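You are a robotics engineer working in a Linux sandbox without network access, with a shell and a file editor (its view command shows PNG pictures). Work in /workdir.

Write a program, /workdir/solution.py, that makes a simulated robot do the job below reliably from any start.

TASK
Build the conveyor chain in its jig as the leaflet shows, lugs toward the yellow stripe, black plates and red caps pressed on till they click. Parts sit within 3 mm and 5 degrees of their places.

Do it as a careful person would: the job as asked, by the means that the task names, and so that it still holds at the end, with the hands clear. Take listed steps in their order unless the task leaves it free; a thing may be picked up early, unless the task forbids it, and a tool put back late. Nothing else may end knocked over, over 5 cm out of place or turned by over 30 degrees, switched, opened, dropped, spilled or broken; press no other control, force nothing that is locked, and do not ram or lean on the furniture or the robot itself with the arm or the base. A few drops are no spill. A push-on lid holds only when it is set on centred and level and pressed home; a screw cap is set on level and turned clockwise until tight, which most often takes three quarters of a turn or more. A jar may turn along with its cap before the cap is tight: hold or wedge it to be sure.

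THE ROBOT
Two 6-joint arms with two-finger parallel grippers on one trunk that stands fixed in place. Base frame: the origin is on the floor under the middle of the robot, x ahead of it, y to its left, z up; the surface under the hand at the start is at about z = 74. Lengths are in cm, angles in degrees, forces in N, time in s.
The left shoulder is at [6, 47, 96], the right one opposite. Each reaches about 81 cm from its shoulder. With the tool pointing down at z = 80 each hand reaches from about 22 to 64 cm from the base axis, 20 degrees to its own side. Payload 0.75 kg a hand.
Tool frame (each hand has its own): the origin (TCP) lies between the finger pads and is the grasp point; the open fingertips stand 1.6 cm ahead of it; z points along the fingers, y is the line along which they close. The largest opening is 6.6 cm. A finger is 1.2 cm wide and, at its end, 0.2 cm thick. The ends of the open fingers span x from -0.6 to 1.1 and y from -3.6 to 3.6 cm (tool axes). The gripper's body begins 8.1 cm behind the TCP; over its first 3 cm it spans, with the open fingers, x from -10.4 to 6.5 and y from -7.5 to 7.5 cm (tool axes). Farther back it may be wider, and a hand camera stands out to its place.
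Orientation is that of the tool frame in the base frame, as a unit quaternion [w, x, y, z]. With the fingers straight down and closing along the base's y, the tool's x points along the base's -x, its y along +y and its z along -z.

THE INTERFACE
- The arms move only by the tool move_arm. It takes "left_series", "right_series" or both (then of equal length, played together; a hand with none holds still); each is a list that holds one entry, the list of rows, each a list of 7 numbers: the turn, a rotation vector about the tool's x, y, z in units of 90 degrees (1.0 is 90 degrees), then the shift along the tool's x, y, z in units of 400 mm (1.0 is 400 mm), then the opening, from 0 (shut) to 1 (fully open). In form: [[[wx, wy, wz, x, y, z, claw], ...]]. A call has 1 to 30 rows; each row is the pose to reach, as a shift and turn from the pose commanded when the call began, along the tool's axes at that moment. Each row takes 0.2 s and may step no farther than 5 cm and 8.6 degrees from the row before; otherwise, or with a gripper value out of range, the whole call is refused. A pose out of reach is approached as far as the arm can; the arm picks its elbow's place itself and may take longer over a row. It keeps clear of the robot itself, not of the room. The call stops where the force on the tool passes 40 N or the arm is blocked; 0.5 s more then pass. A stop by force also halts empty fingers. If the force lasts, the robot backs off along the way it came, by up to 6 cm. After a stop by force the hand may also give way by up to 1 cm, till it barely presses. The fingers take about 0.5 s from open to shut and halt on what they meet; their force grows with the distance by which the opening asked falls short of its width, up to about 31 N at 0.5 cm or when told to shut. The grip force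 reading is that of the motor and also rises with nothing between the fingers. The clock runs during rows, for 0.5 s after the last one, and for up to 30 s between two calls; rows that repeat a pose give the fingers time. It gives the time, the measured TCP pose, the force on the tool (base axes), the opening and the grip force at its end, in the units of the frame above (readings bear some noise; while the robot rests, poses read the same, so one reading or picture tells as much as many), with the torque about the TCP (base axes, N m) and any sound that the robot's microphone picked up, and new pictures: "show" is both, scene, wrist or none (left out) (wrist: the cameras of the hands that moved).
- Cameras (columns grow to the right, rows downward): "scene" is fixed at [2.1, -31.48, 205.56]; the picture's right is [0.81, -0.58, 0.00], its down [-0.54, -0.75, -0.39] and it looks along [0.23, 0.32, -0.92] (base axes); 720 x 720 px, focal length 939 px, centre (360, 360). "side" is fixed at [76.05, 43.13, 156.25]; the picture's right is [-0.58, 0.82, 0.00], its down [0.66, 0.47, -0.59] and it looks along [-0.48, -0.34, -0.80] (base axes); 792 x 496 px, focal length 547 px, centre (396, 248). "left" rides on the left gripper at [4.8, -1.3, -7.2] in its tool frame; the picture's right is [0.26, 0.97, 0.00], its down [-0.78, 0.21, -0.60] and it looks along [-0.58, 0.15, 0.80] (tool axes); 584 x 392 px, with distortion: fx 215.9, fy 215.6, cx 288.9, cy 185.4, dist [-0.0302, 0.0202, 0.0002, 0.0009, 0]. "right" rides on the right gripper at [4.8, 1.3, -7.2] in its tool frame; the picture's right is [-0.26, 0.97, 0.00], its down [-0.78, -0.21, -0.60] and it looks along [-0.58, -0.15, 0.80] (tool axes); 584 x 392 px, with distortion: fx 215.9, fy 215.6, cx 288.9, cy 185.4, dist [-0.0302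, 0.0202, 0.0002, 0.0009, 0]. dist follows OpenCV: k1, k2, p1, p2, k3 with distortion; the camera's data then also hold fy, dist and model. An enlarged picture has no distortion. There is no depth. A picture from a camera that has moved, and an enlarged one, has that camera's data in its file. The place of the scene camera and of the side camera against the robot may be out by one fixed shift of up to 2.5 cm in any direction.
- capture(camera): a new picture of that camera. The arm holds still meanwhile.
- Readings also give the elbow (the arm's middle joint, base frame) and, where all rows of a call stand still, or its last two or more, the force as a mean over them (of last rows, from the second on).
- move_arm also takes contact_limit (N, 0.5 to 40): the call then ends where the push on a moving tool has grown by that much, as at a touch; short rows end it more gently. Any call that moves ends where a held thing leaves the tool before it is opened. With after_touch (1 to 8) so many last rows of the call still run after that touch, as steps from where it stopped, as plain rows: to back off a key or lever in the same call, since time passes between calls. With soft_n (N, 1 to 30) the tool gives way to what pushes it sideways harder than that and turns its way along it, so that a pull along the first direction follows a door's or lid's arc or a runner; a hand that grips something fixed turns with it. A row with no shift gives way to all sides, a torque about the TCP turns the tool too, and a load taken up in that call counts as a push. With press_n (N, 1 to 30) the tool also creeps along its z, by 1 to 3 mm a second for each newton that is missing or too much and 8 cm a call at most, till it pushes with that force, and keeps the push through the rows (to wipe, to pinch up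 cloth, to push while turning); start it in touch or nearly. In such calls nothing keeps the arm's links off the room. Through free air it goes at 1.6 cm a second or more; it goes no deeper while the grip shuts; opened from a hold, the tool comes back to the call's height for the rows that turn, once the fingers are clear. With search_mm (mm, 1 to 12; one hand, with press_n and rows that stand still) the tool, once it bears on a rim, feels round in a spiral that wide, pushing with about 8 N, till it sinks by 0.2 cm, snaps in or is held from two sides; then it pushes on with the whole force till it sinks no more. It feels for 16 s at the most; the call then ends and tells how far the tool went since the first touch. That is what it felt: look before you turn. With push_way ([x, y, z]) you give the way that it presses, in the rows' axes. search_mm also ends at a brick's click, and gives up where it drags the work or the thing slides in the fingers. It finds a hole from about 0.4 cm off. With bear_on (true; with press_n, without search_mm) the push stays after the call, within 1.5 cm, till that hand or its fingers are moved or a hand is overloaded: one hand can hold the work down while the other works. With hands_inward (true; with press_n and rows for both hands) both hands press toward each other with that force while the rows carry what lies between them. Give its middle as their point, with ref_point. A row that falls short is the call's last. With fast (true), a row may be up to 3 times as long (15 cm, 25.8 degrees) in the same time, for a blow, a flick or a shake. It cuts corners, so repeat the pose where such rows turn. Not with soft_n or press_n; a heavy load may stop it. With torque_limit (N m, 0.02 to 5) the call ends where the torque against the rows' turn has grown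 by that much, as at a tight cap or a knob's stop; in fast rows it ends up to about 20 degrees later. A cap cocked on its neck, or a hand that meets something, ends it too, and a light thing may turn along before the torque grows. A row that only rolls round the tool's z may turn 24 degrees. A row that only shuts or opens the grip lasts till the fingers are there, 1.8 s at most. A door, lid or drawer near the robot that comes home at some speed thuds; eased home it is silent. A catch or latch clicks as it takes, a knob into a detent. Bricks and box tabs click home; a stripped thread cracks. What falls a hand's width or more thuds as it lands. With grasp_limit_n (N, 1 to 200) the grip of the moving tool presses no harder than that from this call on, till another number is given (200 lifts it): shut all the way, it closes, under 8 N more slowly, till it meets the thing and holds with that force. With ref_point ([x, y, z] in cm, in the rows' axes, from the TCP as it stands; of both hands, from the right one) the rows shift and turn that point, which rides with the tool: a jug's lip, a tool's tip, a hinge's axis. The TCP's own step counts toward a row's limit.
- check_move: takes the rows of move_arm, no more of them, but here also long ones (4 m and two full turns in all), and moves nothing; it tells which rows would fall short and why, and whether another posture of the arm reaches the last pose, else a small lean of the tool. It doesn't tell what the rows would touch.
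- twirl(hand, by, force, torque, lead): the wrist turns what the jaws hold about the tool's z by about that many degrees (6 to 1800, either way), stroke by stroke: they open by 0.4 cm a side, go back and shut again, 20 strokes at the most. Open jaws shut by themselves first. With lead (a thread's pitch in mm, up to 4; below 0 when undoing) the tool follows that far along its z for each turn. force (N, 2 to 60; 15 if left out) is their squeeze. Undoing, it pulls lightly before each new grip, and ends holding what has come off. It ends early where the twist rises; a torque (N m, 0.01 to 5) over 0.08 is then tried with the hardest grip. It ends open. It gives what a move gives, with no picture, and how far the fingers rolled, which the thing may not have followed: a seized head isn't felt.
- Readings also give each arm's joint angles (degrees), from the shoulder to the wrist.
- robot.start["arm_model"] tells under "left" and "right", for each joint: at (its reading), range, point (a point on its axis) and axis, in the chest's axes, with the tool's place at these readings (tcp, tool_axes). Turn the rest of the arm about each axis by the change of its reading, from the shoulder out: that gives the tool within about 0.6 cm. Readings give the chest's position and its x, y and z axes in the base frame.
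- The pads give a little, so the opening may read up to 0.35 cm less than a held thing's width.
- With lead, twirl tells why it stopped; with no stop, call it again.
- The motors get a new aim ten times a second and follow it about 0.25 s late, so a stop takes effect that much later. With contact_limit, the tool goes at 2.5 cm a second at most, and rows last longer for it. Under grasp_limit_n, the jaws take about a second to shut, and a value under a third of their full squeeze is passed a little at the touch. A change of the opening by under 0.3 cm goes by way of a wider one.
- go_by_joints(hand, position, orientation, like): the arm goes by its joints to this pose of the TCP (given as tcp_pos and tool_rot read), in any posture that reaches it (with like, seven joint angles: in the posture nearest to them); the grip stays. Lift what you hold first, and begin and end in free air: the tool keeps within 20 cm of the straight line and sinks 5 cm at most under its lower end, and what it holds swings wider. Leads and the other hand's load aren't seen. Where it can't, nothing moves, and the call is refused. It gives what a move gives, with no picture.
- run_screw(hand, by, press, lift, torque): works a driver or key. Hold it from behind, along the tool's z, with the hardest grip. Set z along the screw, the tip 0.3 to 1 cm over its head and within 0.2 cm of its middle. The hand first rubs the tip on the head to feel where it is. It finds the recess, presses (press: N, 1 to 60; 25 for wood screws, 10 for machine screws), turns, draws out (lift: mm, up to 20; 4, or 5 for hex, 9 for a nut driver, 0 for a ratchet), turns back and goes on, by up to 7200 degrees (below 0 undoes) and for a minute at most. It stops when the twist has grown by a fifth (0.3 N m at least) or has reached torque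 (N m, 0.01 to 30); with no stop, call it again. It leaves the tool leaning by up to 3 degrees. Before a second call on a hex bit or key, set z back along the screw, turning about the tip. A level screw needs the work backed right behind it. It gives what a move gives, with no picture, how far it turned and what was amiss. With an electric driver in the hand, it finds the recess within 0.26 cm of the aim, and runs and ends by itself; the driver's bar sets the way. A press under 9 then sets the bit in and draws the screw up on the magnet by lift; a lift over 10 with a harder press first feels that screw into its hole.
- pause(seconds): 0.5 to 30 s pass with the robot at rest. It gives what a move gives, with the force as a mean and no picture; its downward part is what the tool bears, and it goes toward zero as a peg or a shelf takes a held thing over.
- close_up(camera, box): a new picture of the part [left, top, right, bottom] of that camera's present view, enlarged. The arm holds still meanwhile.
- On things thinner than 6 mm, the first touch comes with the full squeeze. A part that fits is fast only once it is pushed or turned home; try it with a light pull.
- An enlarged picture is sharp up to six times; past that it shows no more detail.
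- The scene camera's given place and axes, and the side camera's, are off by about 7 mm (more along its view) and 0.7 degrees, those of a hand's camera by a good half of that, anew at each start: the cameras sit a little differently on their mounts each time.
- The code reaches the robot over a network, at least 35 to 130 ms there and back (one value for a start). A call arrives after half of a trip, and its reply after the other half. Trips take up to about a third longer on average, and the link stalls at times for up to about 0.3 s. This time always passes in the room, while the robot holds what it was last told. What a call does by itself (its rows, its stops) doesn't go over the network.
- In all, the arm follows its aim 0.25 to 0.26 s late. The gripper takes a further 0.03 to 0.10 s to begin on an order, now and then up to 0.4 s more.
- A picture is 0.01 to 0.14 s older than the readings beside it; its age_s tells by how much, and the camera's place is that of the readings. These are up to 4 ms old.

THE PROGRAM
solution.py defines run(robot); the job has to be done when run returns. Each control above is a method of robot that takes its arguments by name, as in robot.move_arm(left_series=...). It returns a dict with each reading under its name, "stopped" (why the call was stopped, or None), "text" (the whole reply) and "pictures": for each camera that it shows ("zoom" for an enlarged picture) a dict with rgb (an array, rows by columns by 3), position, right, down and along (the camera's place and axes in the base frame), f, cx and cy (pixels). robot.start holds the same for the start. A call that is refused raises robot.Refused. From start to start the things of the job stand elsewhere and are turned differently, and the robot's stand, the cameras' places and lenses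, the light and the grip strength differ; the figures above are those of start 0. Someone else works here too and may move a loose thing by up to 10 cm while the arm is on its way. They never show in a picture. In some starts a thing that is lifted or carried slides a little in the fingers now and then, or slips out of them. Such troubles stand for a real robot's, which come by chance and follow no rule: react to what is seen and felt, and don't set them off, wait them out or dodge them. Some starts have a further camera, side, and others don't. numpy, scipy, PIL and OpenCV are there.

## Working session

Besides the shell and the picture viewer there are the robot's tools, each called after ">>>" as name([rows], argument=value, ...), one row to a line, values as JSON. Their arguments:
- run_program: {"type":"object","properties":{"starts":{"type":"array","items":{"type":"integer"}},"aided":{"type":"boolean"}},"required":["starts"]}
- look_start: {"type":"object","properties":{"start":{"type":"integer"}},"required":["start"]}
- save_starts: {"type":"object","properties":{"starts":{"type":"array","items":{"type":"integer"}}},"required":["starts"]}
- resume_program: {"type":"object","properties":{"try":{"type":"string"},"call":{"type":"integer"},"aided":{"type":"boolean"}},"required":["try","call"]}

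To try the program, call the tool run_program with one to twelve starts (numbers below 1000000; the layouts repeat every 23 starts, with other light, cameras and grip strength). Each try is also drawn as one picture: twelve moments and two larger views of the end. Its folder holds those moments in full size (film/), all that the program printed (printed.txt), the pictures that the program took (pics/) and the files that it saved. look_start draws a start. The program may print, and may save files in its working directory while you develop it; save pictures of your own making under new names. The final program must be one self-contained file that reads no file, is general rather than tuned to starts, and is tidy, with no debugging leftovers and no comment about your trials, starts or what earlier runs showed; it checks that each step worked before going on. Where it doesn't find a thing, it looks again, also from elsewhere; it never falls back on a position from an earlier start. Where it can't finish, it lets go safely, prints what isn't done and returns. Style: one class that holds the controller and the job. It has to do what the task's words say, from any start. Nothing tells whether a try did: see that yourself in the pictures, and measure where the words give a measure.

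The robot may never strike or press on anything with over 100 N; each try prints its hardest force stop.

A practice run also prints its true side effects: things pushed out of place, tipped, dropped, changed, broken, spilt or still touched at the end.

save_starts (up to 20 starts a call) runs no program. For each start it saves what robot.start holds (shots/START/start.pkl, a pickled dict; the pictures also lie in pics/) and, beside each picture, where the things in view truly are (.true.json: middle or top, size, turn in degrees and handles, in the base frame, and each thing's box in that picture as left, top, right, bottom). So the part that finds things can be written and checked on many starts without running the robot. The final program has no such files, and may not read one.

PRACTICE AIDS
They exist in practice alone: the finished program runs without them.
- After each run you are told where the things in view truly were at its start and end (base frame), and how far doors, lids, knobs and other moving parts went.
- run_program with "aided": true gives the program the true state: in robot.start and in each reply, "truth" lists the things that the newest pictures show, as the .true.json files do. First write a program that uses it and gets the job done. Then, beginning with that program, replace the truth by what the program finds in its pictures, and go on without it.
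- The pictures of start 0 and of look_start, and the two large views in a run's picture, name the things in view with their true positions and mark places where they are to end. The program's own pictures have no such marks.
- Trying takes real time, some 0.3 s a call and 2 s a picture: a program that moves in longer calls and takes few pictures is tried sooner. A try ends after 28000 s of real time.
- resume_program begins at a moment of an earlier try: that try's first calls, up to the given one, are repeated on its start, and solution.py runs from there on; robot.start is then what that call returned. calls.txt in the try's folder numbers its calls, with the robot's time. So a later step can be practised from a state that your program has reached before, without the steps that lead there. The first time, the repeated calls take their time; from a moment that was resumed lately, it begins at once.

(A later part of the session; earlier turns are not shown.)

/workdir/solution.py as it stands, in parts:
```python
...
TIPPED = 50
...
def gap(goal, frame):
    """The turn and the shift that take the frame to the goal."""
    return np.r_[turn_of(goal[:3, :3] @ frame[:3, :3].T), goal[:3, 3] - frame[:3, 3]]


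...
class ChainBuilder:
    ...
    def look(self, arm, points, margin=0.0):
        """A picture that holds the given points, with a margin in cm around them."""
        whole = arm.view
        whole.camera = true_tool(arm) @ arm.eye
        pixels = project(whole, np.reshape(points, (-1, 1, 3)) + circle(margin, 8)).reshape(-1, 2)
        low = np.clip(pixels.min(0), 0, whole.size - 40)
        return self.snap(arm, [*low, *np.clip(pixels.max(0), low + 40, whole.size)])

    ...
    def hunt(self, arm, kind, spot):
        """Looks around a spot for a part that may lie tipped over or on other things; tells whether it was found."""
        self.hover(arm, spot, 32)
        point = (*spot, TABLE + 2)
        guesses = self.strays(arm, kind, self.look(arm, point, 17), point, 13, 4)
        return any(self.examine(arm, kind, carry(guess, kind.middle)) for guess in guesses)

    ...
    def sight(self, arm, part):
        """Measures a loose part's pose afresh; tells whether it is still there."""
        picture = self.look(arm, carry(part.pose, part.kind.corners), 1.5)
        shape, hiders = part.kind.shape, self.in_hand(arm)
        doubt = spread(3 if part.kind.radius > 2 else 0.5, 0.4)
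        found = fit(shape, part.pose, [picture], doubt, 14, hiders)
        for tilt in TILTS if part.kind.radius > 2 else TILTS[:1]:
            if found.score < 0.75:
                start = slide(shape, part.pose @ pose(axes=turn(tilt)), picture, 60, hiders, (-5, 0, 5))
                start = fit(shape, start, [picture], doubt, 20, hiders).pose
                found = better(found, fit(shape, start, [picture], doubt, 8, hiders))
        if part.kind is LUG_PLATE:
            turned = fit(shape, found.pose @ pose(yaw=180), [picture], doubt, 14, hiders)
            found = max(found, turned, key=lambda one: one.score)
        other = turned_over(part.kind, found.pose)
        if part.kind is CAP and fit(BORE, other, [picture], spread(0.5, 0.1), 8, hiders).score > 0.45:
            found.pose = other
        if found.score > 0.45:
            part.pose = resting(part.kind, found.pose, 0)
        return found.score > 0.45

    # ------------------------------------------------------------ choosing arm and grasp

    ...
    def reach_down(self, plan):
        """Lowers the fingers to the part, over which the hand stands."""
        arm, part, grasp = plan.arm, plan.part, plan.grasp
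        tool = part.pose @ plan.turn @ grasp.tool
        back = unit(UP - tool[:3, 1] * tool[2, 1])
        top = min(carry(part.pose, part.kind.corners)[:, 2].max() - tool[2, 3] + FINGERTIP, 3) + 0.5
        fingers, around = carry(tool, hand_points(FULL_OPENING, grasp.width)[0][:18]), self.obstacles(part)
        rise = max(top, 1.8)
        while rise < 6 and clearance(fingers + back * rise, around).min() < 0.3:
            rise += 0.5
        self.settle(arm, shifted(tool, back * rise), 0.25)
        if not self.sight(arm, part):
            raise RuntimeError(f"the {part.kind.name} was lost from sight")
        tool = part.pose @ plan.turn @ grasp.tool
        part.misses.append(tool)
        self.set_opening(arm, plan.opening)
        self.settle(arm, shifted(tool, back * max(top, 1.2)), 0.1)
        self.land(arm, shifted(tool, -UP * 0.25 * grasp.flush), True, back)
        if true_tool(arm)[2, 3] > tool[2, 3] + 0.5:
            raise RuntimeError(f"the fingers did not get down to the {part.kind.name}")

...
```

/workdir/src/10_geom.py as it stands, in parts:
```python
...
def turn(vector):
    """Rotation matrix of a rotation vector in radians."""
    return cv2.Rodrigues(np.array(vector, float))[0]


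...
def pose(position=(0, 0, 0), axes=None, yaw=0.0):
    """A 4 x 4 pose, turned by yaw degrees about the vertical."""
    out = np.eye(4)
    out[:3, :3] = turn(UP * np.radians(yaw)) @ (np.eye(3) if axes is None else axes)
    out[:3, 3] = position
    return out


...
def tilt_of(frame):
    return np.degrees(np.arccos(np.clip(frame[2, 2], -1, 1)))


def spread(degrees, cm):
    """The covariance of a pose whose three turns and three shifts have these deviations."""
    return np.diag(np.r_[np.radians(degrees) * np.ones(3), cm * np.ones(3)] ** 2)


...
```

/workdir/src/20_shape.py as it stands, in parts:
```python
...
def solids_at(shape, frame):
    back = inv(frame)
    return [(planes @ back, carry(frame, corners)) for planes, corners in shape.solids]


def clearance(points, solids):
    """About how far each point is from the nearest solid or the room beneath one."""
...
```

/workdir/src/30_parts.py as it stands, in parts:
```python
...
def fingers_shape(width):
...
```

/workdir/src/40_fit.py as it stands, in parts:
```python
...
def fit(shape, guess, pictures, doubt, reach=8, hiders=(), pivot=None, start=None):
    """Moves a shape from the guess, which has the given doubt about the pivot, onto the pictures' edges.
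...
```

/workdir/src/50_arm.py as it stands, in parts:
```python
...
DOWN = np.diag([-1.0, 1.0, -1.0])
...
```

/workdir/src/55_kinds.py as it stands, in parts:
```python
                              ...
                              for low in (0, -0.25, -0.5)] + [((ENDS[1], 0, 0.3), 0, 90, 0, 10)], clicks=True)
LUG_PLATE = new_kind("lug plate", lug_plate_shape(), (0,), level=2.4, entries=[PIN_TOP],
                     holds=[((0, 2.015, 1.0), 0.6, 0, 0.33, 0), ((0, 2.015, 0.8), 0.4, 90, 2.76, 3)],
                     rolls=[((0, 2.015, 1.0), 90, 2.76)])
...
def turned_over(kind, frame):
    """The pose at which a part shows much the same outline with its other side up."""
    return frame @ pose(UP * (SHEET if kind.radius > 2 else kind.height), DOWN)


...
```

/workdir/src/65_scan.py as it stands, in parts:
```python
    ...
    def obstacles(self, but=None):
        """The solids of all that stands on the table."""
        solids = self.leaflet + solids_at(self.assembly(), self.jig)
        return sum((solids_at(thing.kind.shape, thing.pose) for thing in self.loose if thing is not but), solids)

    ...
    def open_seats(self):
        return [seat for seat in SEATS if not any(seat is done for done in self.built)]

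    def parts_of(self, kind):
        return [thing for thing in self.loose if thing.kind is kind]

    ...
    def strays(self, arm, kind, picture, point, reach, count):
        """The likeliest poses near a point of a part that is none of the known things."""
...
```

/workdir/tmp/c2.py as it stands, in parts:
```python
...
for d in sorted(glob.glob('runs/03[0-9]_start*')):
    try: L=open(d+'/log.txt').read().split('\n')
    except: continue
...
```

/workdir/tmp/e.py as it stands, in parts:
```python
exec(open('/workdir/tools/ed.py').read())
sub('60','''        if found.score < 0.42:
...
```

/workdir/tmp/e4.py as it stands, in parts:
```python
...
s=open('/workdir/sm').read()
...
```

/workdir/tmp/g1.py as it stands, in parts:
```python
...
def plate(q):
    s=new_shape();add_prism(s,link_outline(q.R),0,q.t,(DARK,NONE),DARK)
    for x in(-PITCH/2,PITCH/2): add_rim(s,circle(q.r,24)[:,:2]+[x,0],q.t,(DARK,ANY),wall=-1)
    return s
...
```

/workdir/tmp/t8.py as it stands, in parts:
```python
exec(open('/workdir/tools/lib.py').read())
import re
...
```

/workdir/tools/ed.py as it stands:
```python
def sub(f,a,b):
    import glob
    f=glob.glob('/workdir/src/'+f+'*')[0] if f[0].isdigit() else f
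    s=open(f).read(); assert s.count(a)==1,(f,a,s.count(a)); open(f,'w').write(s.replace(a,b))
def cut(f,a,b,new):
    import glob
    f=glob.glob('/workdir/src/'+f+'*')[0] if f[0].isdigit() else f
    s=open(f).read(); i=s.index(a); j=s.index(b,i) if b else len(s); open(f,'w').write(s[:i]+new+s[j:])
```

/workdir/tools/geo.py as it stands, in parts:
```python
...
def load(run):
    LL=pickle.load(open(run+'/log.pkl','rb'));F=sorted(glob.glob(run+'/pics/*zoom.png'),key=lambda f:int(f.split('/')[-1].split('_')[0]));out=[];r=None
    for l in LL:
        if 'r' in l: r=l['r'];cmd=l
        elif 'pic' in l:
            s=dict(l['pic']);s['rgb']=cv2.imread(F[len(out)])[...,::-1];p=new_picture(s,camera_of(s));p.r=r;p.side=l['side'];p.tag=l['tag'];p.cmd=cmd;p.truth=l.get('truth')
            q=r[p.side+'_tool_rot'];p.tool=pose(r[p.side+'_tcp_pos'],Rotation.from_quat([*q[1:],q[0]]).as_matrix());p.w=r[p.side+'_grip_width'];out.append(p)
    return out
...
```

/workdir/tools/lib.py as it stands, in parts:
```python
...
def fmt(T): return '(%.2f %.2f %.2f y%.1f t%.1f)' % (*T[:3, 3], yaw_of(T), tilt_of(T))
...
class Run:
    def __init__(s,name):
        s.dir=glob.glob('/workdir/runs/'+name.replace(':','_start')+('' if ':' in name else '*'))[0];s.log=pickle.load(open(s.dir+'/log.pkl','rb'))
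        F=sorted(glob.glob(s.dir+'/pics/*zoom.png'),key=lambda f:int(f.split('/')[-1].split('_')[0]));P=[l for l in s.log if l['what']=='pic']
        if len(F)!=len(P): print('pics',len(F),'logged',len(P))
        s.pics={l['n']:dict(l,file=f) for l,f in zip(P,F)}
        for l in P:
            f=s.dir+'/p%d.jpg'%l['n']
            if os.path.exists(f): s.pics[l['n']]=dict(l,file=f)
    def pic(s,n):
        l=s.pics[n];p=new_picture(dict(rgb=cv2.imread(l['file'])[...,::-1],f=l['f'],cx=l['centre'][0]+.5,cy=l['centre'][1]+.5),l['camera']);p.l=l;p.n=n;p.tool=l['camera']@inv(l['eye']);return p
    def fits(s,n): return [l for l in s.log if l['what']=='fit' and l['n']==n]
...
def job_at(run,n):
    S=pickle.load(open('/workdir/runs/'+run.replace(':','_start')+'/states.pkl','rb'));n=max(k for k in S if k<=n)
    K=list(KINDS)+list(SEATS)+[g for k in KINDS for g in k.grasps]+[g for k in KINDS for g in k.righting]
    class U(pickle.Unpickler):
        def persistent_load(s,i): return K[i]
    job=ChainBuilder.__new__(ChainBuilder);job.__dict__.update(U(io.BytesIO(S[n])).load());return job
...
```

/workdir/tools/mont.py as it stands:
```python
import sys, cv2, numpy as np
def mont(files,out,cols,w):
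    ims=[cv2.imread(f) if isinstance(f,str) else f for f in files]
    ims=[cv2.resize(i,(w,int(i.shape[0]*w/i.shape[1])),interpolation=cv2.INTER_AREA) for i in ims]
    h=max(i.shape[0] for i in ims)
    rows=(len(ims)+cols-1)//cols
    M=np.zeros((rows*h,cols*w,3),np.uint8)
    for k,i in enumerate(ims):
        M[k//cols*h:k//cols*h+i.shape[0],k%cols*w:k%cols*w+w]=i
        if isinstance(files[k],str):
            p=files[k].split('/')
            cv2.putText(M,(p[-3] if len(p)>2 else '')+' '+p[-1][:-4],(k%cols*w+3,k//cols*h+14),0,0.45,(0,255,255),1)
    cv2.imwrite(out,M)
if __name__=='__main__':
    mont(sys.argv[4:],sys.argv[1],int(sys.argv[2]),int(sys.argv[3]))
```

```bash
cd /workdir; cat > tmp/flip.py <<'E'
exec(open('/workdir/tools/lib.py').read())
for d in sorted(glob.glob('/workdir/runs/0[234]*_start*'))[::-1]:
    if not os.path.exists(d+'/log.pkl'): continue
    txt=open(d+'/log.txt').read()
    import re
    ts=[float(x) for x in re.findall(r'PLAN lug plate.*?cost \S+ \(\S+ \S+ \S+ y\S+ t([\d.]+)\)',txt)]
    if not ts or max(ts)<6: continue
    name=d.split('/')[-1].replace('_start',':')
    try: R=Run(name)
    except Exception as e: print(name,e);continue
    k=0
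    for n,l in R.pics.items():
        if not l['who'].startswith('sight'): continue
        F=[f for f in R.fits(n) if f.get('name',f.get('shape'))=='lug plate']
        if not F: continue
        f=max(F,key=lambda f:f['score']);T=f['pose']
        if tilt_of(T)<6 or f['score']<0.4: continue
        k+=1
        if k>9: break
        try: p=R.pic(n)
        except Exception: break
        hid=solids_at(fingers_shape(l['width']),p.tool);sh=LUG_PLATE.shape
        G=[T,T@pose(yaw=180)];G+=[turned_over(LUG_PLATE,g) for g in G]
        S=[fit(sh,g,[p],spread(3,.4),14,hid) for g in G]
        print(name,n,fmt(T),' '.join('%.2f/%d/t%.0f'%(s.score,s.count,tilt_of(s.pose)) for s in S))
E
python3 - <<'E'
import pickle
L=pickle.load(open('/workdir/runs/042_start307/log.pkl','rb'))
print([ {k:(v if k in('what','name','who','score','n') else type(v)) for k,v in l.items()} for l in L if l['what']=='fit'][0])
E
timeout 200 python3 tmp/flip.py
```

```text
{'what': 'fit', 'n': 4, 'name': 'other', 'guess': <class 'numpy.ndarray'>, 'pose': <class 'numpy.ndarray'>, 'score': np.float64(0.9079989246843507), 'count': <class 'numpy.float64'>, 'camera': <class 'numpy.ndarray'>, 'who': 'find_fingers<calibrate<prepare', 'dots': <class 'tuple'>}
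042:320 667 (49.03 -19.37 74.30 y-124.1 t9.8) 0.85/172/t10 0.63/172/t9 0.79/212/t170 0.63/212/t169
042:320 669 (49.04 -19.37 74.30 y-124.1 t9.1) 0.83/170/t9 0.68/153/t9 0.64/212/t165 0.59/218/t171
042:317 645 (34.26 -16.82 74.08 y-95.2 t8.8) 0.95/170/t9 0.68/172/t9 0.65/212/t178 0.62/218/t172
042:317 647 (34.27 -16.80 74.09 y-95.2 t8.8) 0.96/170/t9 0.79/148/t8 0.72/202/t175 0.66/205/t172
042:309 620 (55.87 -18.02 74.48 y-179.4 t6.2) 0.76/172/t6 0.55/172/t7 0.61/209/t174 0.60/209/t173
042:309 623 (55.92 -18.05 74.48 y-179.3 t6.6) 0.72/172/t7 0.58/152/t6 0.57/210/t173 0.57/197/t173
042:307 684 (32.15 -0.55 74.86 y153.7 t151.0) 0.67/231/t151 0.55/227/t151 0.64/150/t29 0.62/162/t28
042:307 686 (32.17 -0.54 74.86 y153.9 t151.3) 0.61/231/t151 0.46/243/t151 0.54/150/t28 0.51/156/t28
042:307 725 (32.10 31.76 74.22 y0.9 t21.6) 0.53/166/t21 0.51/166/t24 0.41/219/t163 0.37/223/t161
042:307 729 (32.04 31.69 73.95 y1.1 t46.3) 0.47/162/t47 0.46/159/t49 0.38/215/t135 0.37/218/t134
042:307 782 (32.12 32.08 74.31 y-179.4 t24.7) 0.70/167/t27 0.61/170/t16 0.67/217/t153 0.77/222/t152
042:307 784 (32.07 32.06 74.63 y1.3 t24.0) 0.84/172/t24 0.69/172/t26 0.82/198/t153 0.73/198/t154
042:307 788 (32.02 32.15 74.50 y0.6 t28.5) 0.88/152/t29 0.71/160/t28 0.85/208/t152 0.72/207/t152
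042:307 792 (32.06 32.19 74.54 y0.7 t28.0) 0.72/169/t23 0.78/148/t28 0.68/215/t158 0.64/218/t152
042:307 806 (32.04 32.13 74.54 y0.6 t25.6) 0.82/172/t26 0.69/168/t27 0.77/224/t154 0.65/224/t154
039:248 640 (34.17 -16.76 74.06 y-95.3 t8.7) 0.94/171/t9 0.71/162/t8 0.68/205/t178 0.68/201/t172
039:248 642 (34.21 -16.70 74.09 y-95.3 t8.8) 0.94/170/t9 0.80/145/t9 0.77/194/t174 0.69/195/t172
039:240 638 (56.21 -18.40 74.54 y-179.3 t7.0) 0.73/172/t7 0.52/172/t7 0.59/209/t173 0.56/209/t173
039:240 640 (56.26 -18.39 74.49 y-179.4 t6.7) 0.72/172/t7 0.59/152/t7 0.55/210/t173 0.55/206/t173
037:218 636 (62.76 -26.65 74.26 y-28.4 t6.9) 0.82/172/t7 0.61/172/t6 0.65/185/t174 0.61/185/t174
037:218 638 (62.75 -26.64 74.25 y-28.2 t7.0) 0.80/172/t7 0.65/153/t6 0.65/180/t173 0.70/159/t173
036:200 1255 (40.27 17.70 80.00 y82.1 t106.9) 0.63/200/t107 0.60/181/t108 0.56/243/t73 0.59/225/t73
036:179 685 (34.18 -16.78 74.03 y-95.3 t8.2) 0.92/165/t8 0.71/162/t8 0.72/198/t178 0.69/198/t173
036:179 687 (34.17 -16.73 74.05 y-95.3 t8.7) 0.91/168/t9 0.79/143/t8 0.74/191/t176 0.67/195/t172
036:175 578 (44.43 -22.23 74.42 y-57.3 t7.8) 0.63/150/t8 0.58/134/t6 0.61/194/t173 0.53/192/t174
036:175 593 (55.02 -23.80 75.30 y-97.5 t7.0) 0.51/121/t7 0.47/106/t7 0.54/135/t172 0.50/127/t172
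036:175 596 (55.08 -23.73 75.52 y-98.1 t7.4) 0.52/132/t7 0.46/106/t7 0.53/155/t170 0.45/136/t170
036:163 821 (40.54 20.65 75.01 y-86.5 t84.5) 0.68/200/t84 0.36/228/t88 0.50/134/t95 0.59/133/t95
035:174 738 (47.13 15.11 78.40 y88.9 t178.8) 0.65/218/t179 0.66/218/t179 0.61/158/t2 0.62/141/t1
035:174 740 (47.06 15.11 78.38 y-90.7 t179.7) 0.63/212/t180 0.60/212/t180 0.68/132/t0 0.56/155/t0
035:174 753 (47.10 15.12 78.45 y89.1 t178.9) 0.72/218/t179 0.64/218/t179 0.61/165/t1 0.73/163/t3
035:174 756 (47.12 15.12 78.48 y89.3 t176.7) 0.67/201/t179 0.66/175/t179 0.67/167/t7 0.62/167/t1
035:174 758 (47.08 15.15 78.40 y89.4 t178.2) 0.66/205/t179 0.67/179/t178 0.61/171/t12 0.69/170/t3
035:174 771 (47.09 15.11 78.40 y-90.7 t179.4) 0.67/218/t179 0.63/218/t179 0.64/143/t1 0.65/158/t1
035:174 773 (47.04 15.07 78.44 y89.7 t179.2) 0.72/217/t180 0.63/217/t180 0.63/168/t2 0.72/165/t3
035:174 775 (47.07 15.10 78.41 y-91.5 t178.3) 0.68/221/t178 0.63/222/t178 0.64/152/t2 0.64/161/t0
035:174 777 (47.03 15.07 78.41 y89.5 t178.8) 0.74/214/t178 0.63/214/t179 0.62/165/t1 0.72/160/t4
034:179 683 (34.21 -16.79 74.09 y-95.5 t8.9) 0.95/170/t9 0.67/172/t9 0.64/212/t178 0.62/218/t171
034:179 685 (34.23 -16.78 74.11 y-95.5 t8.9) 0.95/170/t9 0.74/155/t9 0.66/212/t175 0.62/215/t171
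034:173 626 (41.10 -16.34 74.30 y22.7 t6.1) 0.90/172/t6 0.71/170/t6 0.75/214/t173 0.66/229/t173
034:173 628 (41.12 -16.36 74.30 y22.7 t6.1) 0.89/164/t6 0.83/134/t6 0.68/210/t171 0.69/209/t173
034:172 655 (62.87 -26.50 74.21 y-29.1 t6.5) 0.82/172/t6 0.64/172/t5 0.66/180/t175 0.65/180/t175
034:172 658 (62.86 -26.50 74.23 y-29.1 t6.1) 0.79/172/t6 0.69/152/t6 0.64/180/t174 0.72/157/t174
032:127 600 (41.02 -16.29 74.36 y22.6 t6.1) 0.91/172/t6 0.70/172/t6 0.70/214/t173 0.64/231/t172
032:127 602 (41.03 -16.36 74.33 y22.7 t6.0) 0.88/171/t6 0.74/154/t7 0.61/225/t171 0.62/228/t173
030:64 674 (34.31 -16.79 74.10 y-95.4 t8.8) 0.95/170/t9 0.67/172/t9 0.65/212/t176 0.62/218/t172
030:64 676 (34.33 -16.78 74.12 y-95.4 t8.8) 0.95/170/t9 0.78/148/t9 0.68/212/t174 0.65/206/t172
030:58 593 (41.17 -16.34 74.37 y22.8 t6.0) 0.86/172/t6 0.67/172/t6 0.69/214/t173 0.61/232/t172
030:58 595 (41.14 -16.38 74.37 y22.8 t6.1) 0.83/171/t6 0.70/156/t6 0.59/228/t171 0.58/232/t172
030:57 629 (62.68 -26.63 74.11 y-28.7 t6.7) 0.81/172/t7 0.63/172/t6 0.64/185/t173 0.64/180/t174
030:57 632 (62.73 -26.59 74.26 y-28.7 t6.5) 0.79/172/t6 0.69/149/t6 0.66/192/t175 0.72/158/t174
030:56 619 (56.35 -18.03 74.49 y-179.3 t6.5) 0.75/172/t7 0.61/154/t6 0.59/210/t173 0.59/202/t173
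026:41 657 (34.24 -16.83 74.09 y-95.3 t8.9) 0.96/170/t9 0.71/164/t9 0.71/201/t176 0.67/202/t172
026:41 659 (34.26 -16.80 74.12 y-95.3 t9.0) 0.95/170/t9 0.77/151/t9 0.71/212/t173 0.63/212/t172
026:35 639 (41.11 -16.37 74.36 y22.6 t6.3) 0.87/172/t6 0.67/172/t6 0.71/214/t173 0.62/231/t172
026:35 641 (41.11 -16.40 74.35 y22.7 t6.1) 0.83/171/t6 0.70/154/t6 0.58/225/t171 0.55/229/t171
026:34 616 (62.94 -26.50 74.15 y-28.3 t6.5) 0.80/172/t7 0.64/161/t4 0.63/180/t175 0.66/171/t175
026:34 618 (62.91 -26.48 74.24 y-28.1 t6.8) 0.78/172/t7 0.65/152/t6 0.64/180/t173 0.71/158/t173
026:33 652 (56.23 -18.06 74.51 y-179.3 t6.7) 0.76/172/t6 0.57/172/t7 0.61/209/t173 0.59/209/t173
026:33 654 (56.25 -18.05 74.51 y-179.4 t6.7) 0.76/172/t7 0.62/153/t8 0.61/206/t174 0.60/204/t173
024:31 850 (40.99 17.39 78.47 y92.6 t179.2) 0.59/224/t179 0.59/225/t179 0.55/167/t1 0.66/140/t1
024:31 852 (41.19 17.33 78.56 y88.1 t178.8) 0.52/223/t179 0.55/240/t180 0.53/127/t2 0.68/137/t1
024:31 864 (41.06 17.39 78.49 y91.3 t169.2) 0.75/176/t170 0.72/176/t173 0.71/168/t13 0.71/168/t6
024:31 866 (41.01 17.36 78.50 y91.4 t178.6) 0.72/207/t179 0.67/201/t174 0.70/167/t1 0.63/167/t2
024:31 880 (40.97 17.42 78.44 y91.7 t179.8) 0.64/221/t179 0.66/221/t179 0.62/162/t2 0.67/141/t1
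024:31 882 (41.01 17.40 78.50 y91.0 t179.5) 0.56/227/t179 0.61/221/t179 0.60/164/t1 0.68/137/t0
024:31 893 (40.98 17.42 78.50 y91.4 t179.6) 0.67/180/t177 0.67/180/t177 0.64/172/t7 0.63/172/t3
024:31 895 (40.94 17.40 78.37 y91.5 t174.2) 0.64/180/t175 0.64/180/t175 0.60/172/t12 0.64/172/t10
024:31 907 (41.06 17.37 78.53 y90.2 t178.4) 0.61/229/t179 0.63/223/t179 0.56/164/t3 0.68/138/t1
024:30 1028 (42.72 18.14 76.58 y-99.6 t75.1) 0.53/131/t74 0.47/112/t75 0.49/120/t106 0.57/112/t106
024:30 1036 (42.00 19.01 79.10 y-103.9 t67.8) 0.47/239/t68 0.53/209/t68 0.46/197/t112 0.42/154/t111
024:30 1047 (40.96 8.43 78.41 y91.3 t178.1) 0.59/222/t178 0.61/222/t178 0.53/163/t2 0.61/142/t2
024:30 1049 (40.92 8.41 78.41 y90.7 t179.5) 0.53/228/t180 0.56/224/t180 0.54/167/t0 0.63/140/t0
024:30 1061 (40.94 8.41 78.53 y90.5 t176.5) 0.64/211/t177 0.61/197/t177 0.53/172/t9 0.57/172/t3
024:30 1063 (40.94 8.34 78.43 y90.8 t175.3) 0.68/180/t175 0.61/180/t176 0.65/172/t5 0.63/172/t7
024:30 1076 (40.90 8.30 78.49 y90.1 t175.1) 0.67/176/t176 0.62/176/t174 0.60/168/t7 0.63/168/t5
024:30 1078 (40.93 8.32 78.38 y89.9 t172.3) 0.65/203/t172 0.60/177/t177 0.56/168/t11 0.60/169/t8
024:30 1090 (40.93 8.43 78.43 y91.2 t178.5) 0.57/224/t178 0.61/224/t178 0.61/164/t2 0.62/143/t2
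020:18 588 (34.29 -16.83 74.10 y-95.3 t8.7) 0.96/170/t9 0.71/165/t8 0.68/208/t178 0.67/204/t172
020:18 590 (34.34 -16.81 74.14 y-95.3 t8.7) 0.95/170/t9 0.82/142/t8 0.70/198/t176 0.69/197/t172
020:12 574 (41.06 -16.35 74.33 y22.7 t6.3) 0.90/172/t6 0.70/172/t6 0.75/228/t174 0.66/231/t173
020:12 576 (41.06 -16.37 74.30 y22.7 t6.0) 0.88/171/t6 0.74/155/t6 0.65/228/t172 0.65/225/t173
020:11 923 (62.81 -26.62 74.25 y-28.5 t6.2) 0.79/172/t6 0.63/164/t5 0.64/180/t175 0.62/180/t175
020:11 926 (62.75 -26.54 74.30 y-28.2 t6.4) 0.78/172/t6 0.68/149/t6 0.64/180/t174 0.69/162/t174
020:10 688 (55.93 -18.03 74.49 y-179.3 t6.1) 0.90/171/t6 0.69/167/t6 0.70/217/t173 0.63/216/t173
020:10 690 (55.94 -18.08 74.47 y-179.2 t6.1) 0.89/171/t6 0.74/147/t6 0.68/218/t172 0.66/210/t174
```

```bash
cd /workdir; cat > tmp/flip2.py <<'E'
exec(open('/workdir/tools/lib.py').read())
R=Run('042:307')
job=job_at('042:307',785)
arm=job.arms[0] if job.arms[0].side=='left' else job.arms[1]
part=job.parts_of(LUG_PLATE)[0]
print(fmt(part.pose))
seat=job.open_seats()[0]
for n in (703,732):
    p=R.pic(n);job.in_hand=lambda a:solids_at(fingers_shape(6.6),p.tool)
    job.loose=[t for t in job.loose if t is not part]
    for reach,c in((13,8),(3,2),(4,2)):
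        t=time.time();print(n,reach,[fmt(g) for g in job.strays(arm,LUG_PLATE,p,(32.3,31,76),reach,c)],'%.1f'%(time.time()-t))
job.loose.append(part)
T0=turned_over(LUG_PLATE,pose((32.05,32.15,74.5),turn((np.radians(28),0,0))))
for yaw in range(0,360,45):
  for at in ((32.05,32.15),(32,-1),(50,-20),(50,20),(30,-20)):
    part.pose=pose((*at,0),yaw=yaw)@pose((-32.05,-32.15,0))@T0;part.misses=[]
    if clearance(part.pose[:3,3],job.obstacles(part))<4: continue
    plan=job.plan(part,seat)
    tool=part.pose@plan.turn@plan.grasp.tool
    print(yaw,at,fmt(part.pose),plan.arm.side,'cost %.1f'%plan.cost,fmt(tool@pose(axes=DOWN)),'lean %.0f'%np.degrees(plan.grasp.cost/4))
print(sorted({round(np.degrees(g.cost/4)) for g in LUG_PLATE.righting}))
E
timeout 200 python3 tmp/flip2.py
```

```text
(32.18 31.77 73.86 y-179.9 t17.6)
703 13 ['(41.11 41.10 78.73 y130.8 t109.5)', '(37.05 35.00 77.38 y-25.3 t88.2)', '(44.16 32.14 78.58 y130.8 t109.5)', '(39.03 33.39 77.50 y-25.2 t80.1)', '(41.20 32.00 77.81 y-25.2 t80.1)', '(31.65 31.70 76.88 y-179.2 t168.9)', '(43.11 39.85 78.96 y163.8 t108.2)', '(43.17 32.34 78.41 y-28.4 t91.4)'] 13.3
703 3 ['(31.72 31.63 76.88 y-179.2 t168.9)', '(32.35 30.62 76.11 y-22.9 t100.8)'] 3.5
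703 4 ['(31.47 31.74 76.84 y178.2 t152.4)', '(33.15 33.09 76.47 y-19.5 t89.2)'] 3.7
732 13 ['(40.85 41.42 78.52 y131.4 t108.5)', '(38.03 36.28 77.60 y167.8 t106.6)', '(42.48 40.30 78.79 y131.4 t108.5)', '(44.15 32.17 78.64 y131.4 t108.5)', '(38.88 33.55 77.48 y-26.1 t80.9)', '(41.65 31.71 77.92 y-40.6 t81.4)', '(31.65 31.72 76.86 y-179.5 t167.8)', '(41.76 40.50 78.65 y-29.3 t92.4)'] 13.0
732 3 ['(31.58 31.65 76.84 y-179.5 t167.8)', '(32.48 30.76 76.15 y-20.1 t99.4)'] 3.3
732 4 ['(31.68 31.76 76.86 y-179.5 t167.8)', '(32.31 30.73 76.12 y-20.1 t99.4)'] 3.6
0 (32.05, 32.15) (32.05 31.96 74.85 y180.0 t152.0) left cost 8.6 (32.05 35.08 75.88 y90.0 t42.0) lean 110
0 (32, -1) (32.00 -1.19 74.85 y180.0 t152.0) left cost 8.7 (32.00 1.93 75.88 y-90.0 t42.0) lean 110
0 (50, 20) (50.00 19.81 74.85 y180.0 t152.0) left cost 8.1 (50.00 22.93 75.88 y-90.0 t42.0) lean 110
45 (32.05, 32.15) (32.18 32.02 74.85 y-135.0 t152.0) left cost 11.5 (30.56 33.64 76.22 y-45.0 t2.0) lean 150
45 (32, -1) (32.13 -1.13 74.85 y-135.0 t152.0) left cost 10.2 (30.35 0.65 76.19 y-45.0 t12.0) lean 140
45 (50, 20) (50.13 19.87 74.85 y-135.0 t152.0) left cost 10.2 (48.35 21.65 76.19 y-45.0 t12.0) lean 140
90 (32.05, 32.15) (32.24 32.15 74.85 y-90.0 t152.0) left cost 11.5 (29.94 32.15 76.22 y-0.0 t2.0) lean 150
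90 (32, -1) (32.19 -1.00 74.85 y-90.0 t152.0) left cost 7.7 (28.91 -1.00 75.72 y-0.0 t52.0) lean 100
90 (50, 20) (50.19 20.00 74.85 y-90.0 t152.0) left cost 10.2 (47.67 20.00 76.19 y-0.0 t12.0) lean 140
135 (32.05, 32.15) (32.18 32.28 74.85 y-45.0 t152.0) left cost 8.3 (29.98 30.08 75.88 y45.0 t42.0) lean 110
135 (32, -1) (32.13 -0.87 74.85 y-45.0 t152.0) left cost 9.7 (30.06 -2.94 76.02 y45.0 t32.0) lean 120
135 (50, 20) (50.13 20.13 74.85 y-45.0 t152.0) left cost 10.2 (48.35 18.35 76.19 y-135.0 t12.0) lean 140
180 (32.05, 32.15) (32.05 32.34 74.85 y-0.0 t152.0) left cost 8.3 (32.05 29.22 75.88 y90.0 t42.0) lean 110
180 (32, -1) (32.00 -0.81 74.85 y-0.0 t152.0) right cost 8.2 (32.00 -4.09 75.72 y90.0 t52.0) lean 100
180 (50, 20) (50.00 20.19 74.85 y-0.0 t152.0) left cost 10.5 (50.00 17.45 76.12 y90.0 t22.0) lean 130
225 (32.05, 32.15) (31.92 32.28 74.85 y45.0 t152.0) left cost 9.4 (33.85 30.35 76.12 y-45.0 t22.0) lean 130
225 (32, -1) (31.87 -0.87 74.85 y45.0 t152.0) right cost 9.8 (33.80 -2.80 76.12 y135.0 t22.0) lean 130
225 (50, 20) (49.87 20.13 74.85 y45.0 t152.0) left cost 11.1 (51.65 18.35 76.19 y135.0 t12.0) lean 140
270 (32.05, 32.15) (31.86 32.15 74.85 y90.0 t152.0) left cost 8.8 (34.80 32.15 76.02 y-0.0 t32.0) lean 120
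270 (32, -1) (31.81 -1.00 74.85 y90.0 t152.0) left cost 10.6 (34.33 -1.00 76.19 y180.0 t12.0) lean 140
270 (50, 20) (49.81 20.00 74.85 y90.0 t152.0) left cost 11.4 (52.11 20.00 76.22 y180.0 t2.0) lean 150
315 (32.05, 32.15) (31.92 32.02 74.85 y135.0 t152.0) left cost 8.6 (34.12 34.22 75.88 y-135.0 t42.0) lean 110
315 (32, -1) (31.87 -1.13 74.85 y135.0 t152.0) left cost 10.3 (33.65 0.65 76.19 y-135.0 t12.0) lean 140
315 (50, 20) (49.87 19.87 74.85 y135.0 t152.0) left cost 10.7 (51.65 21.65 76.19 y-135.0 t12.0) lean 140
[0, 10, 20, 30, 40, 50, 60, 70, 80, 90, 100, 110, 120, 130, 140, 150, 160, 170, 180]
```

```bash
cd /workdir; sed -n 1,175p src/60_class.py
```

```text
# ---------------------------------------------------------------- the robot at work

CARRY_LEVEL = TABLE + 12.5
SLACKS = (1.6, 0.7)
DETOUR = 4.0
JIG_WEIGHT = 0.1
TILTS = np.radians([(0, 0, 0), (0, -8, 0), (0, 8, 0), (0, -17, 0), (0, 17, 0), (-12, 0, 0), (12, 0, 0)])
LOOKOUTS = np.array([(-14, 12), (2, 12), (18, 12), (18, 36), (2, 36), (-14, 36)])
FEELERS = np.vstack([np.zeros((3, 3)), circle(0.11, 4)])


class ChainBuilder:
    """Finds the parts with the hand cameras and sets them into the jig one by one."""

    def __init__(self, robot):
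        self.robot = robot
        self.arms = [new_arm(side, robot.start) for side in ("left", "right")]
        self.jig = self.placed = None
        self.clicked = self.troubled = False
        self.stalls = 0
        self.unready = self.arms[::-1]
        self.loose = []
        self.leaflet = []
        self.built = []

    # ------------------------------------------------------------ moving

    def listen(self, reply):
        """Notes whether a part has clicked home, or has popped off again."""
        heard = str(reply.get("heard"))
        self.clicked = (self.clicked or "snap" in heard or "click" in heard) and not heard.endswith("pop")
        return reply

    def send(self, arm, aims):
        """Plays the commanded poses as rows and takes the readings at their end."""
        reply = self.listen(self.robot.move_arm(**{arm.side + "_series": [rows_for(arm, aims)]}))
        joints = joints_at(arm, read_tool(reply, arm.side))
        forget(arm, norm(joints - arm.joints))
        arm.aim, arm.joints, arm.width = aims[-1], joints, reply[arm.side + "_grip_width"]
        if reply["stopped"] or "out of reach" in reply["text"]:
            arm.aim = tool_at(arm, joints)
            raise RuntimeError(reply["stopped"] or f"the {arm.side} arm fell short")
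        if arm.held and arm.width < EMPTY:
            raise RuntimeError(f"the {arm.held.kind.name} slipped out of the fingers")

    def drive(self, arm, commands, pace=4.0, tail=()):
        """Runs through the commanded joint angles at about `pace` cm a row, and then through the tail row by row."""
        commands = np.vstack([joints_at(arm, arm.aim), commands])
        aims = [tool_at(arm, joints) for joints in commands]
        steps = np.array([gap(after, before) for before, after in zip(aims, aims[1:])])
        rows = np.maximum(norm(steps[:, 3:], axis=1) / pace, np.degrees(norm(steps[:, :3], axis=1)) / 7.5)
        marks = np.r_[0, np.cumsum(rows + 1e-6)]
        ticks = np.linspace(0, marks[-1], int(marks[-1]) + 2)[1:]
        commands = np.array([np.interp(ticks, marks, one) for one in commands.T]).T
        aims = [tool_at(arm, joints) for joints in [*commands, *tail]]
        for first in range(0, len(aims), 23):
            self.send(arm, aims[first:first + 23])

    def led(self, arm, wanted):
        """The commands that take the joints along a path: each joint is led by its friction."""
        if (wanted[:, 2] < 9).any():
            raise RuntimeError(f"the {arm.side} arm cannot reach that far")
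        ways = np.diff(np.vstack([arm.joints, wanted]), axis=0)
        return wanted + arm.lag + JOINT_FRICTION * np.clip(ways / 0.1, -1, 1)

    def follow(self, arm, path, pace=4.0, push=0.0):
        """Goes along true poses and ends pushing down with `push` N."""
        commands = self.led(arm, joints_for(arm, path))
        if push:
            commands = np.vstack([commands, commands[-1] - push * error_rates(arm)[5, OFFSETS] / JOINT_STIFFNESS])
        self.drive(arm, commands, pace)

    def move(self, arm, goal, pace=2.0, push=0.0):
        self.follow(arm, line(true_tool(arm), goal), pace, push)

    def land(self, arm, goal, touches=False, back=UP):
        """Comes down on a pose with every joint in motion, so that friction leaves the same lag each time."""
        wanted, ways = joints_for(arm, goal), run_up(arm, back)
        onto = self.led(arm, np.linspace(arm.joints, wanted - ways, 4)[1:])
        last = wanted + arm.lag + JOINT_FRICTION * np.sign(ways)
        shares = (0.8, 0.65, 0.52, 0.4, 0.27, 0.13, 0) if touches else (0.6, 0.3, 0.1, 0)
        self.drive(arm, onto, 2.0, [onto[-1]] + [last - share * ways for share in shares])
        miss = norm(gap(goal, true_tool(arm)) * [2, 2, 2, 1, 1, 0.5])
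        if not touches:
            short = wanted - arm.joints
            arm.lag += np.clip(miss * 3.5, 0.35, 0.85) * short / max(1, np.abs(short).max() / 1.5)
        return miss

    def bear(self, arm, push):
        """Adds so many newtons to the hand's push straight down."""
        lead = error_rates(arm)[5, OFFSETS] / JOINT_STIFFNESS
        self.send(arm, [tool_at(arm, joints_at(arm, arm.aim) - lead * (k + 1)) for k in range(push)])

    def rub(self, arm):
        """Rubs a lightly pressed part to and fro with the wrist while the waist sweeps it across."""
        beats = np.arange(1, 29) * np.pi / 2
        swings = np.outer(np.sin(beats / 7), [0.55, 0, 0, 0, 0, 0.55]) + np.outer(np.sin(beats), [0, 0, 0, 0, 1.6, 0])
        self.send(arm, [tool_at(arm, joints) for joints in joints_at(arm, arm.aim) + swings])

    def settle(self, arm, goal, within=0.06, tries=4):
        """Works the hand onto a pose in free air."""
        above = np.inf
        for _ in range(tries):
            if self.land(arm, goal) < within:
                return
            before, above = above, true_tool(arm)[2, 3] - goal[2, 3]
            if above > 0.35 and abs(above - before) < 0.06:
                raise RuntimeError(f"the {arm.side} hand has come down on something")

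    def travel(self, arm, goal):
        """Goes up, swings over everything on the table and comes down to the goal."""
        for other in self.arms:
            if other is not arm:
                self.park(other)
        arm.parked = False
        self.swing(arm, goal)

    def swing(self, arm, goal):
        here = true_tool(arm)
        up, over = (shifted(end, UP * max(CARRY_LEVEL - end[2, 3], 0)) for end in (here, goal))
        shares = np.linspace(0, 1, 25)[1:]
        first, last = joints_at(arm, np.array([up, over]))
        across = [tool_at(arm, first + (last - first) * share) for share in shares]
        for tool, share in zip(across, shares):
            tool[2, 3] = up[2, 3] + (over[2, 3] - up[2, 3]) * share
        rise = line(here, up) if up[2, 3] > here[2, 3] else []
        fall = line(over, goal) if over[2, 3] > goal[2, 3] else []
        realign(arm, arm.lag)
        self.follow(arm, rise + across + fall)

    def free(self, arm):
        """Lifts a hand off whatever it met."""
        for _ in range(2):
            with suppress(RuntimeError):
                self.send(arm, [shifted(arm.aim, UP * rise) for rise in (0.8, 1.6, 2.5)])
        realign(arm, joints_at(arm, arm.aim) - arm.joints + JOINT_FRICTION * [0, 1, 1, 0, -1, 0])

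    def park(self, arm):
        if not arm.parked:
            self.swing(arm, pose((32, 40 * arm.sign, TABLE + 24), DOWN))
            arm.parked = True

    def set_opening(self, arm, opening):
        opening = float(np.clip(opening, 0, FULL_OPENING))
        if opening != arm.opening:
            arm.opening = opening
            self.send(arm, [arm.aim])

    # ------------------------------------------------------------ looking

    def snap(self, arm, box):
        """An enlarged picture from a hand's camera, with the camera where it is believed to be."""
        reply = self.listen(self.robot.close_up(camera=arm.side, box=[int(edge) for edge in box]))
        shot = reply["pictures"]["zoom"]
        arm.joints = joints_at(arm, camera_of(shot) @ inv(arm.mount))
        return new_picture(shot, true_tool(arm) @ arm.eye)

    def look(self, arm, points, margin=0.0):
        """A picture that holds the given points, with a margin in cm around them."""
        whole = arm.view
        whole.camera = true_tool(arm) @ arm.eye
        pixels = project(whole, np.reshape(points, (-1, 1, 3)) + circle(margin, 8)).reshape(-1, 2)
        low = np.clip(pixels.min(0), 0, whole.size - 40)
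        return self.snap(arm, [*low, *np.clip(pixels.max(0), low + 40, whole.size)])

    def in_hand(self, arm):
        """The solids of a hand and of what it holds."""
        tool = true_tool(arm)
        solids = solids_at(fingers_shape(arm.width), tool)
        return solids + (solids_at(arm.held.kind.shape, tool @ arm.held.grip) if arm.held else [])

    def find_fingers(self, arm, least):
        """Learns where the camera sits against the fingers, if at least that share of their edges shows."""
        corners = [finger_point(4, side, 0, 1, rise) for side in (-1, 1) for rise in (-1, 3.5)]
        guess, doubt = np.eye(4), spread(0.3, 0.4)
```

```bash
cd /workdir; python3 - <<'E'
exec(open('/workdir/tools/ed.py').read())
sub('65','''        guesses = self.strays(arm, kind, self.look(arm, point, 17), point, 13, 4)
''','''        picture = self.look(arm, point, 17)
        guesses = self.strays(arm, kind, picture, point, 13, 4) + self.strays(arm, kind, picture, point, 4, 1)
''')
sub('65','''            found.pose = other
''','''            found.pose = other
        if part.kind is LUG_PLATE and 18 < tilt_of(found.pose) < TIPPED:
            # A plate that leans so far may be lying upside down on its lug.
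            fits = [fit(shape, other @ pose(yaw=yaw), [picture], doubt, 14, hiders) for yaw in (0, 180)]
            found = max(found, *fits, key=merit)
''')
sub('75','''            raise RuntimeError(f"the {part.kind.name} was lost from sight")
        tool = part.pose @ plan.turn @ grasp.tool
''','''            raise RuntimeError(f"the {part.kind.name} was lost from sight")
        planned, tool = tool, part.pose @ plan.turn @ grasp.tool
        if norm(gap(tool, planned)[:3]) > 1:
            raise RuntimeError(f"the {part.kind.name} lies the other way round")
''')
E
cat > tmp/flip3.py <<'E'
exec(open('/workdir/tools/lib.py').read())
R=Run('042:307')
job=job_at('042:307',785)
arm=job.arms[0]
part=job.parts_of(LUG_PLATE)[0]
ns=[n for n,l in R.pics.items() if l['who'].startswith('sight') and 720<n<850]
for chain in (False,True):
  for n in ns:
    p=R.pic(n);job.in_hand=lambda a:solids_at(fingers_shape(p.l['width']),p.tool);job.look=lambda *a:p
    if not chain or n==ns[0]: part.pose=R.fits(n)[0]['guess']
    b=part.pose
    print(chain,n,fmt(b),job.sight(arm,part),fmt(part.pose))
E
timeout 200 python3 tmp/flip3.py; ./mkfinal; diff solution.py keep/final040.py
```

```text
False 725 (32.18 31.77 73.86 y-179.9 t17.6) True (32.10 31.76 74.22 y0.9 t21.6)
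False 729 (32.10 31.76 74.22 y0.9 t21.6) False (32.10 31.76 74.22 y0.9 t21.6)
False 782 (31.96 31.97 74.66 y1.1 t10.5) True (32.07 31.89 74.89 y-179.3 t152.3)
False 784 (32.12 32.08 74.31 y-179.4 t24.7) True (32.08 31.92 74.93 y-179.1 t152.9)
False 788 (32.07 32.06 74.63 y1.3 t24.0) True (32.03 31.96 74.87 y-179.4 t151.8)
False 792 (32.02 32.15 74.50 y0.6 t28.5) True (32.04 32.04 74.74 y-179.1 t157.6)
False 806 (32.05 32.19 74.51 y-179.3 t27.0) True (32.03 31.97 74.85 y-179.2 t154.4)
False 809 (32.04 32.13 74.54 y0.6 t25.6) True (32.05 31.99 74.88 y-179.4 t151.8)
False 813 (32.05 32.18 74.52 y0.6 t28.7) True (32.04 32.05 74.75 y-179.1 t157.4)
False 825 (32.05 32.20 74.51 y-179.3 t27.0) True (32.03 31.99 74.83 y-179.2 t154.3)
False 828 (32.05 32.15 74.53 y0.6 t25.7) True (32.02 31.95 74.85 y-179.4 t151.8)
False 832 (32.02 32.14 74.51 y0.6 t28.9) True (32.05 32.03 74.77 y-179.1 t157.2)
False 844 (32.06 32.18 74.52 y-179.3 t27.0) True (32.01 31.98 74.82 y-179.1 t155.1)
False 847 (32.02 32.13 74.52 y0.6 t25.0) True (32.03 31.95 74.85 y-179.4 t151.9)
True 725 (32.18 31.77 73.86 y-179.9 t17.6) True (32.10 31.76 74.22 y0.9 t21.6)
True 729 (32.10 31.76 74.22 y0.9 t21.6) False (32.10 31.76 74.22 y0.9 t21.6)
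True 782 (32.10 31.76 74.22 y0.9 t21.6) True (32.12 31.85 74.29 y1.0 t16.6)
True 784 (32.12 31.85 74.29 y1.0 t16.6) True (32.08 31.92 74.93 y-179.1 t153.0)
True 788 (32.08 31.92 74.93 y-179.1 t153.0) True (32.03 31.96 74.87 y-179.4 t151.9)
True 792 (32.03 31.96 74.87 y-179.4 t151.9) True (32.04 32.04 74.74 y-179.1 t157.6)
True 806 (32.04 32.04 74.74 y-179.1 t157.6) True (32.02 31.97 74.84 y-179.2 t154.5)
True 809 (32.02 31.97 74.84 y-179.2 t154.5) True (32.05 31.99 74.88 y-179.4 t151.9)
True 813 (32.05 31.99 74.88 y-179.4 t151.9) True (32.04 32.05 74.75 y-179.1 t157.3)
True 825 (32.04 32.05 74.75 y-179.1 t157.3) True (32.03 31.99 74.82 y-179.2 t154.4)
True 828 (32.03 31.99 74.82 y-179.2 t154.4) True (32.02 31.95 74.85 y-179.4 t151.9)
True 832 (32.02 31.95 74.85 y-179.4 t151.9) True (32.05 32.03 74.77 y-179.1 t157.1)
True 844 (32.05 32.03 74.77 y-179.1 t157.1) True (32.01 31.98 74.81 y-179.1 t155.1)
True 847 (32.01 31.98 74.81 y-179.1 t155.1) True (32.03 31.95 74.84 y-179.4 t152.0)
lines 1756 long [] dbg 0
unused ['run', '__init__']
undefined {'trouble'}
unused local led {'self'}
unused local in_hand {'self'}
unused local strain {'self'}
unused local watch_held {'self'}
1243,1244c1243
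<         picture = self.look(arm, point, 17)
<         guesses = self.strays(arm, kind, picture, point, 13, 4) + self.strays(arm, kind, picture, point, 4, 1)
---
>         guesses = self.strays(arm, kind, self.look(arm, point, 17), point, 13, 4)
1288,1291d1286
<         if part.kind is LUG_PLATE and 18 < tilt_of(found.pose) < TIPPED:
<             # A plate that leans so far may be lying upside down on its lug.
<             fits = [fit(shape, other @ pose(yaw=yaw), [picture], doubt, 14, hiders) for yaw in (0, 180)]
<             found = max(found, *fits, key=merit)
1389,1391c1384
<         planned, tool = tool, part.pose @ plan.turn @ grasp.tool
<         if norm(gap(tool, planned)[:3]) > 1:
<             raise RuntimeError(f"the {part.kind.name} lies the other way round")
---
>         tool = part.pose @ plan.turn @ grasp.tool
```

```bash
cd /workdir; cp solution.py keep/final043.py; mkdir -p keep/src043; cp src/*.py keep/src043/; python3 -c "import solution; print('ok')"
```

```text
ok
```

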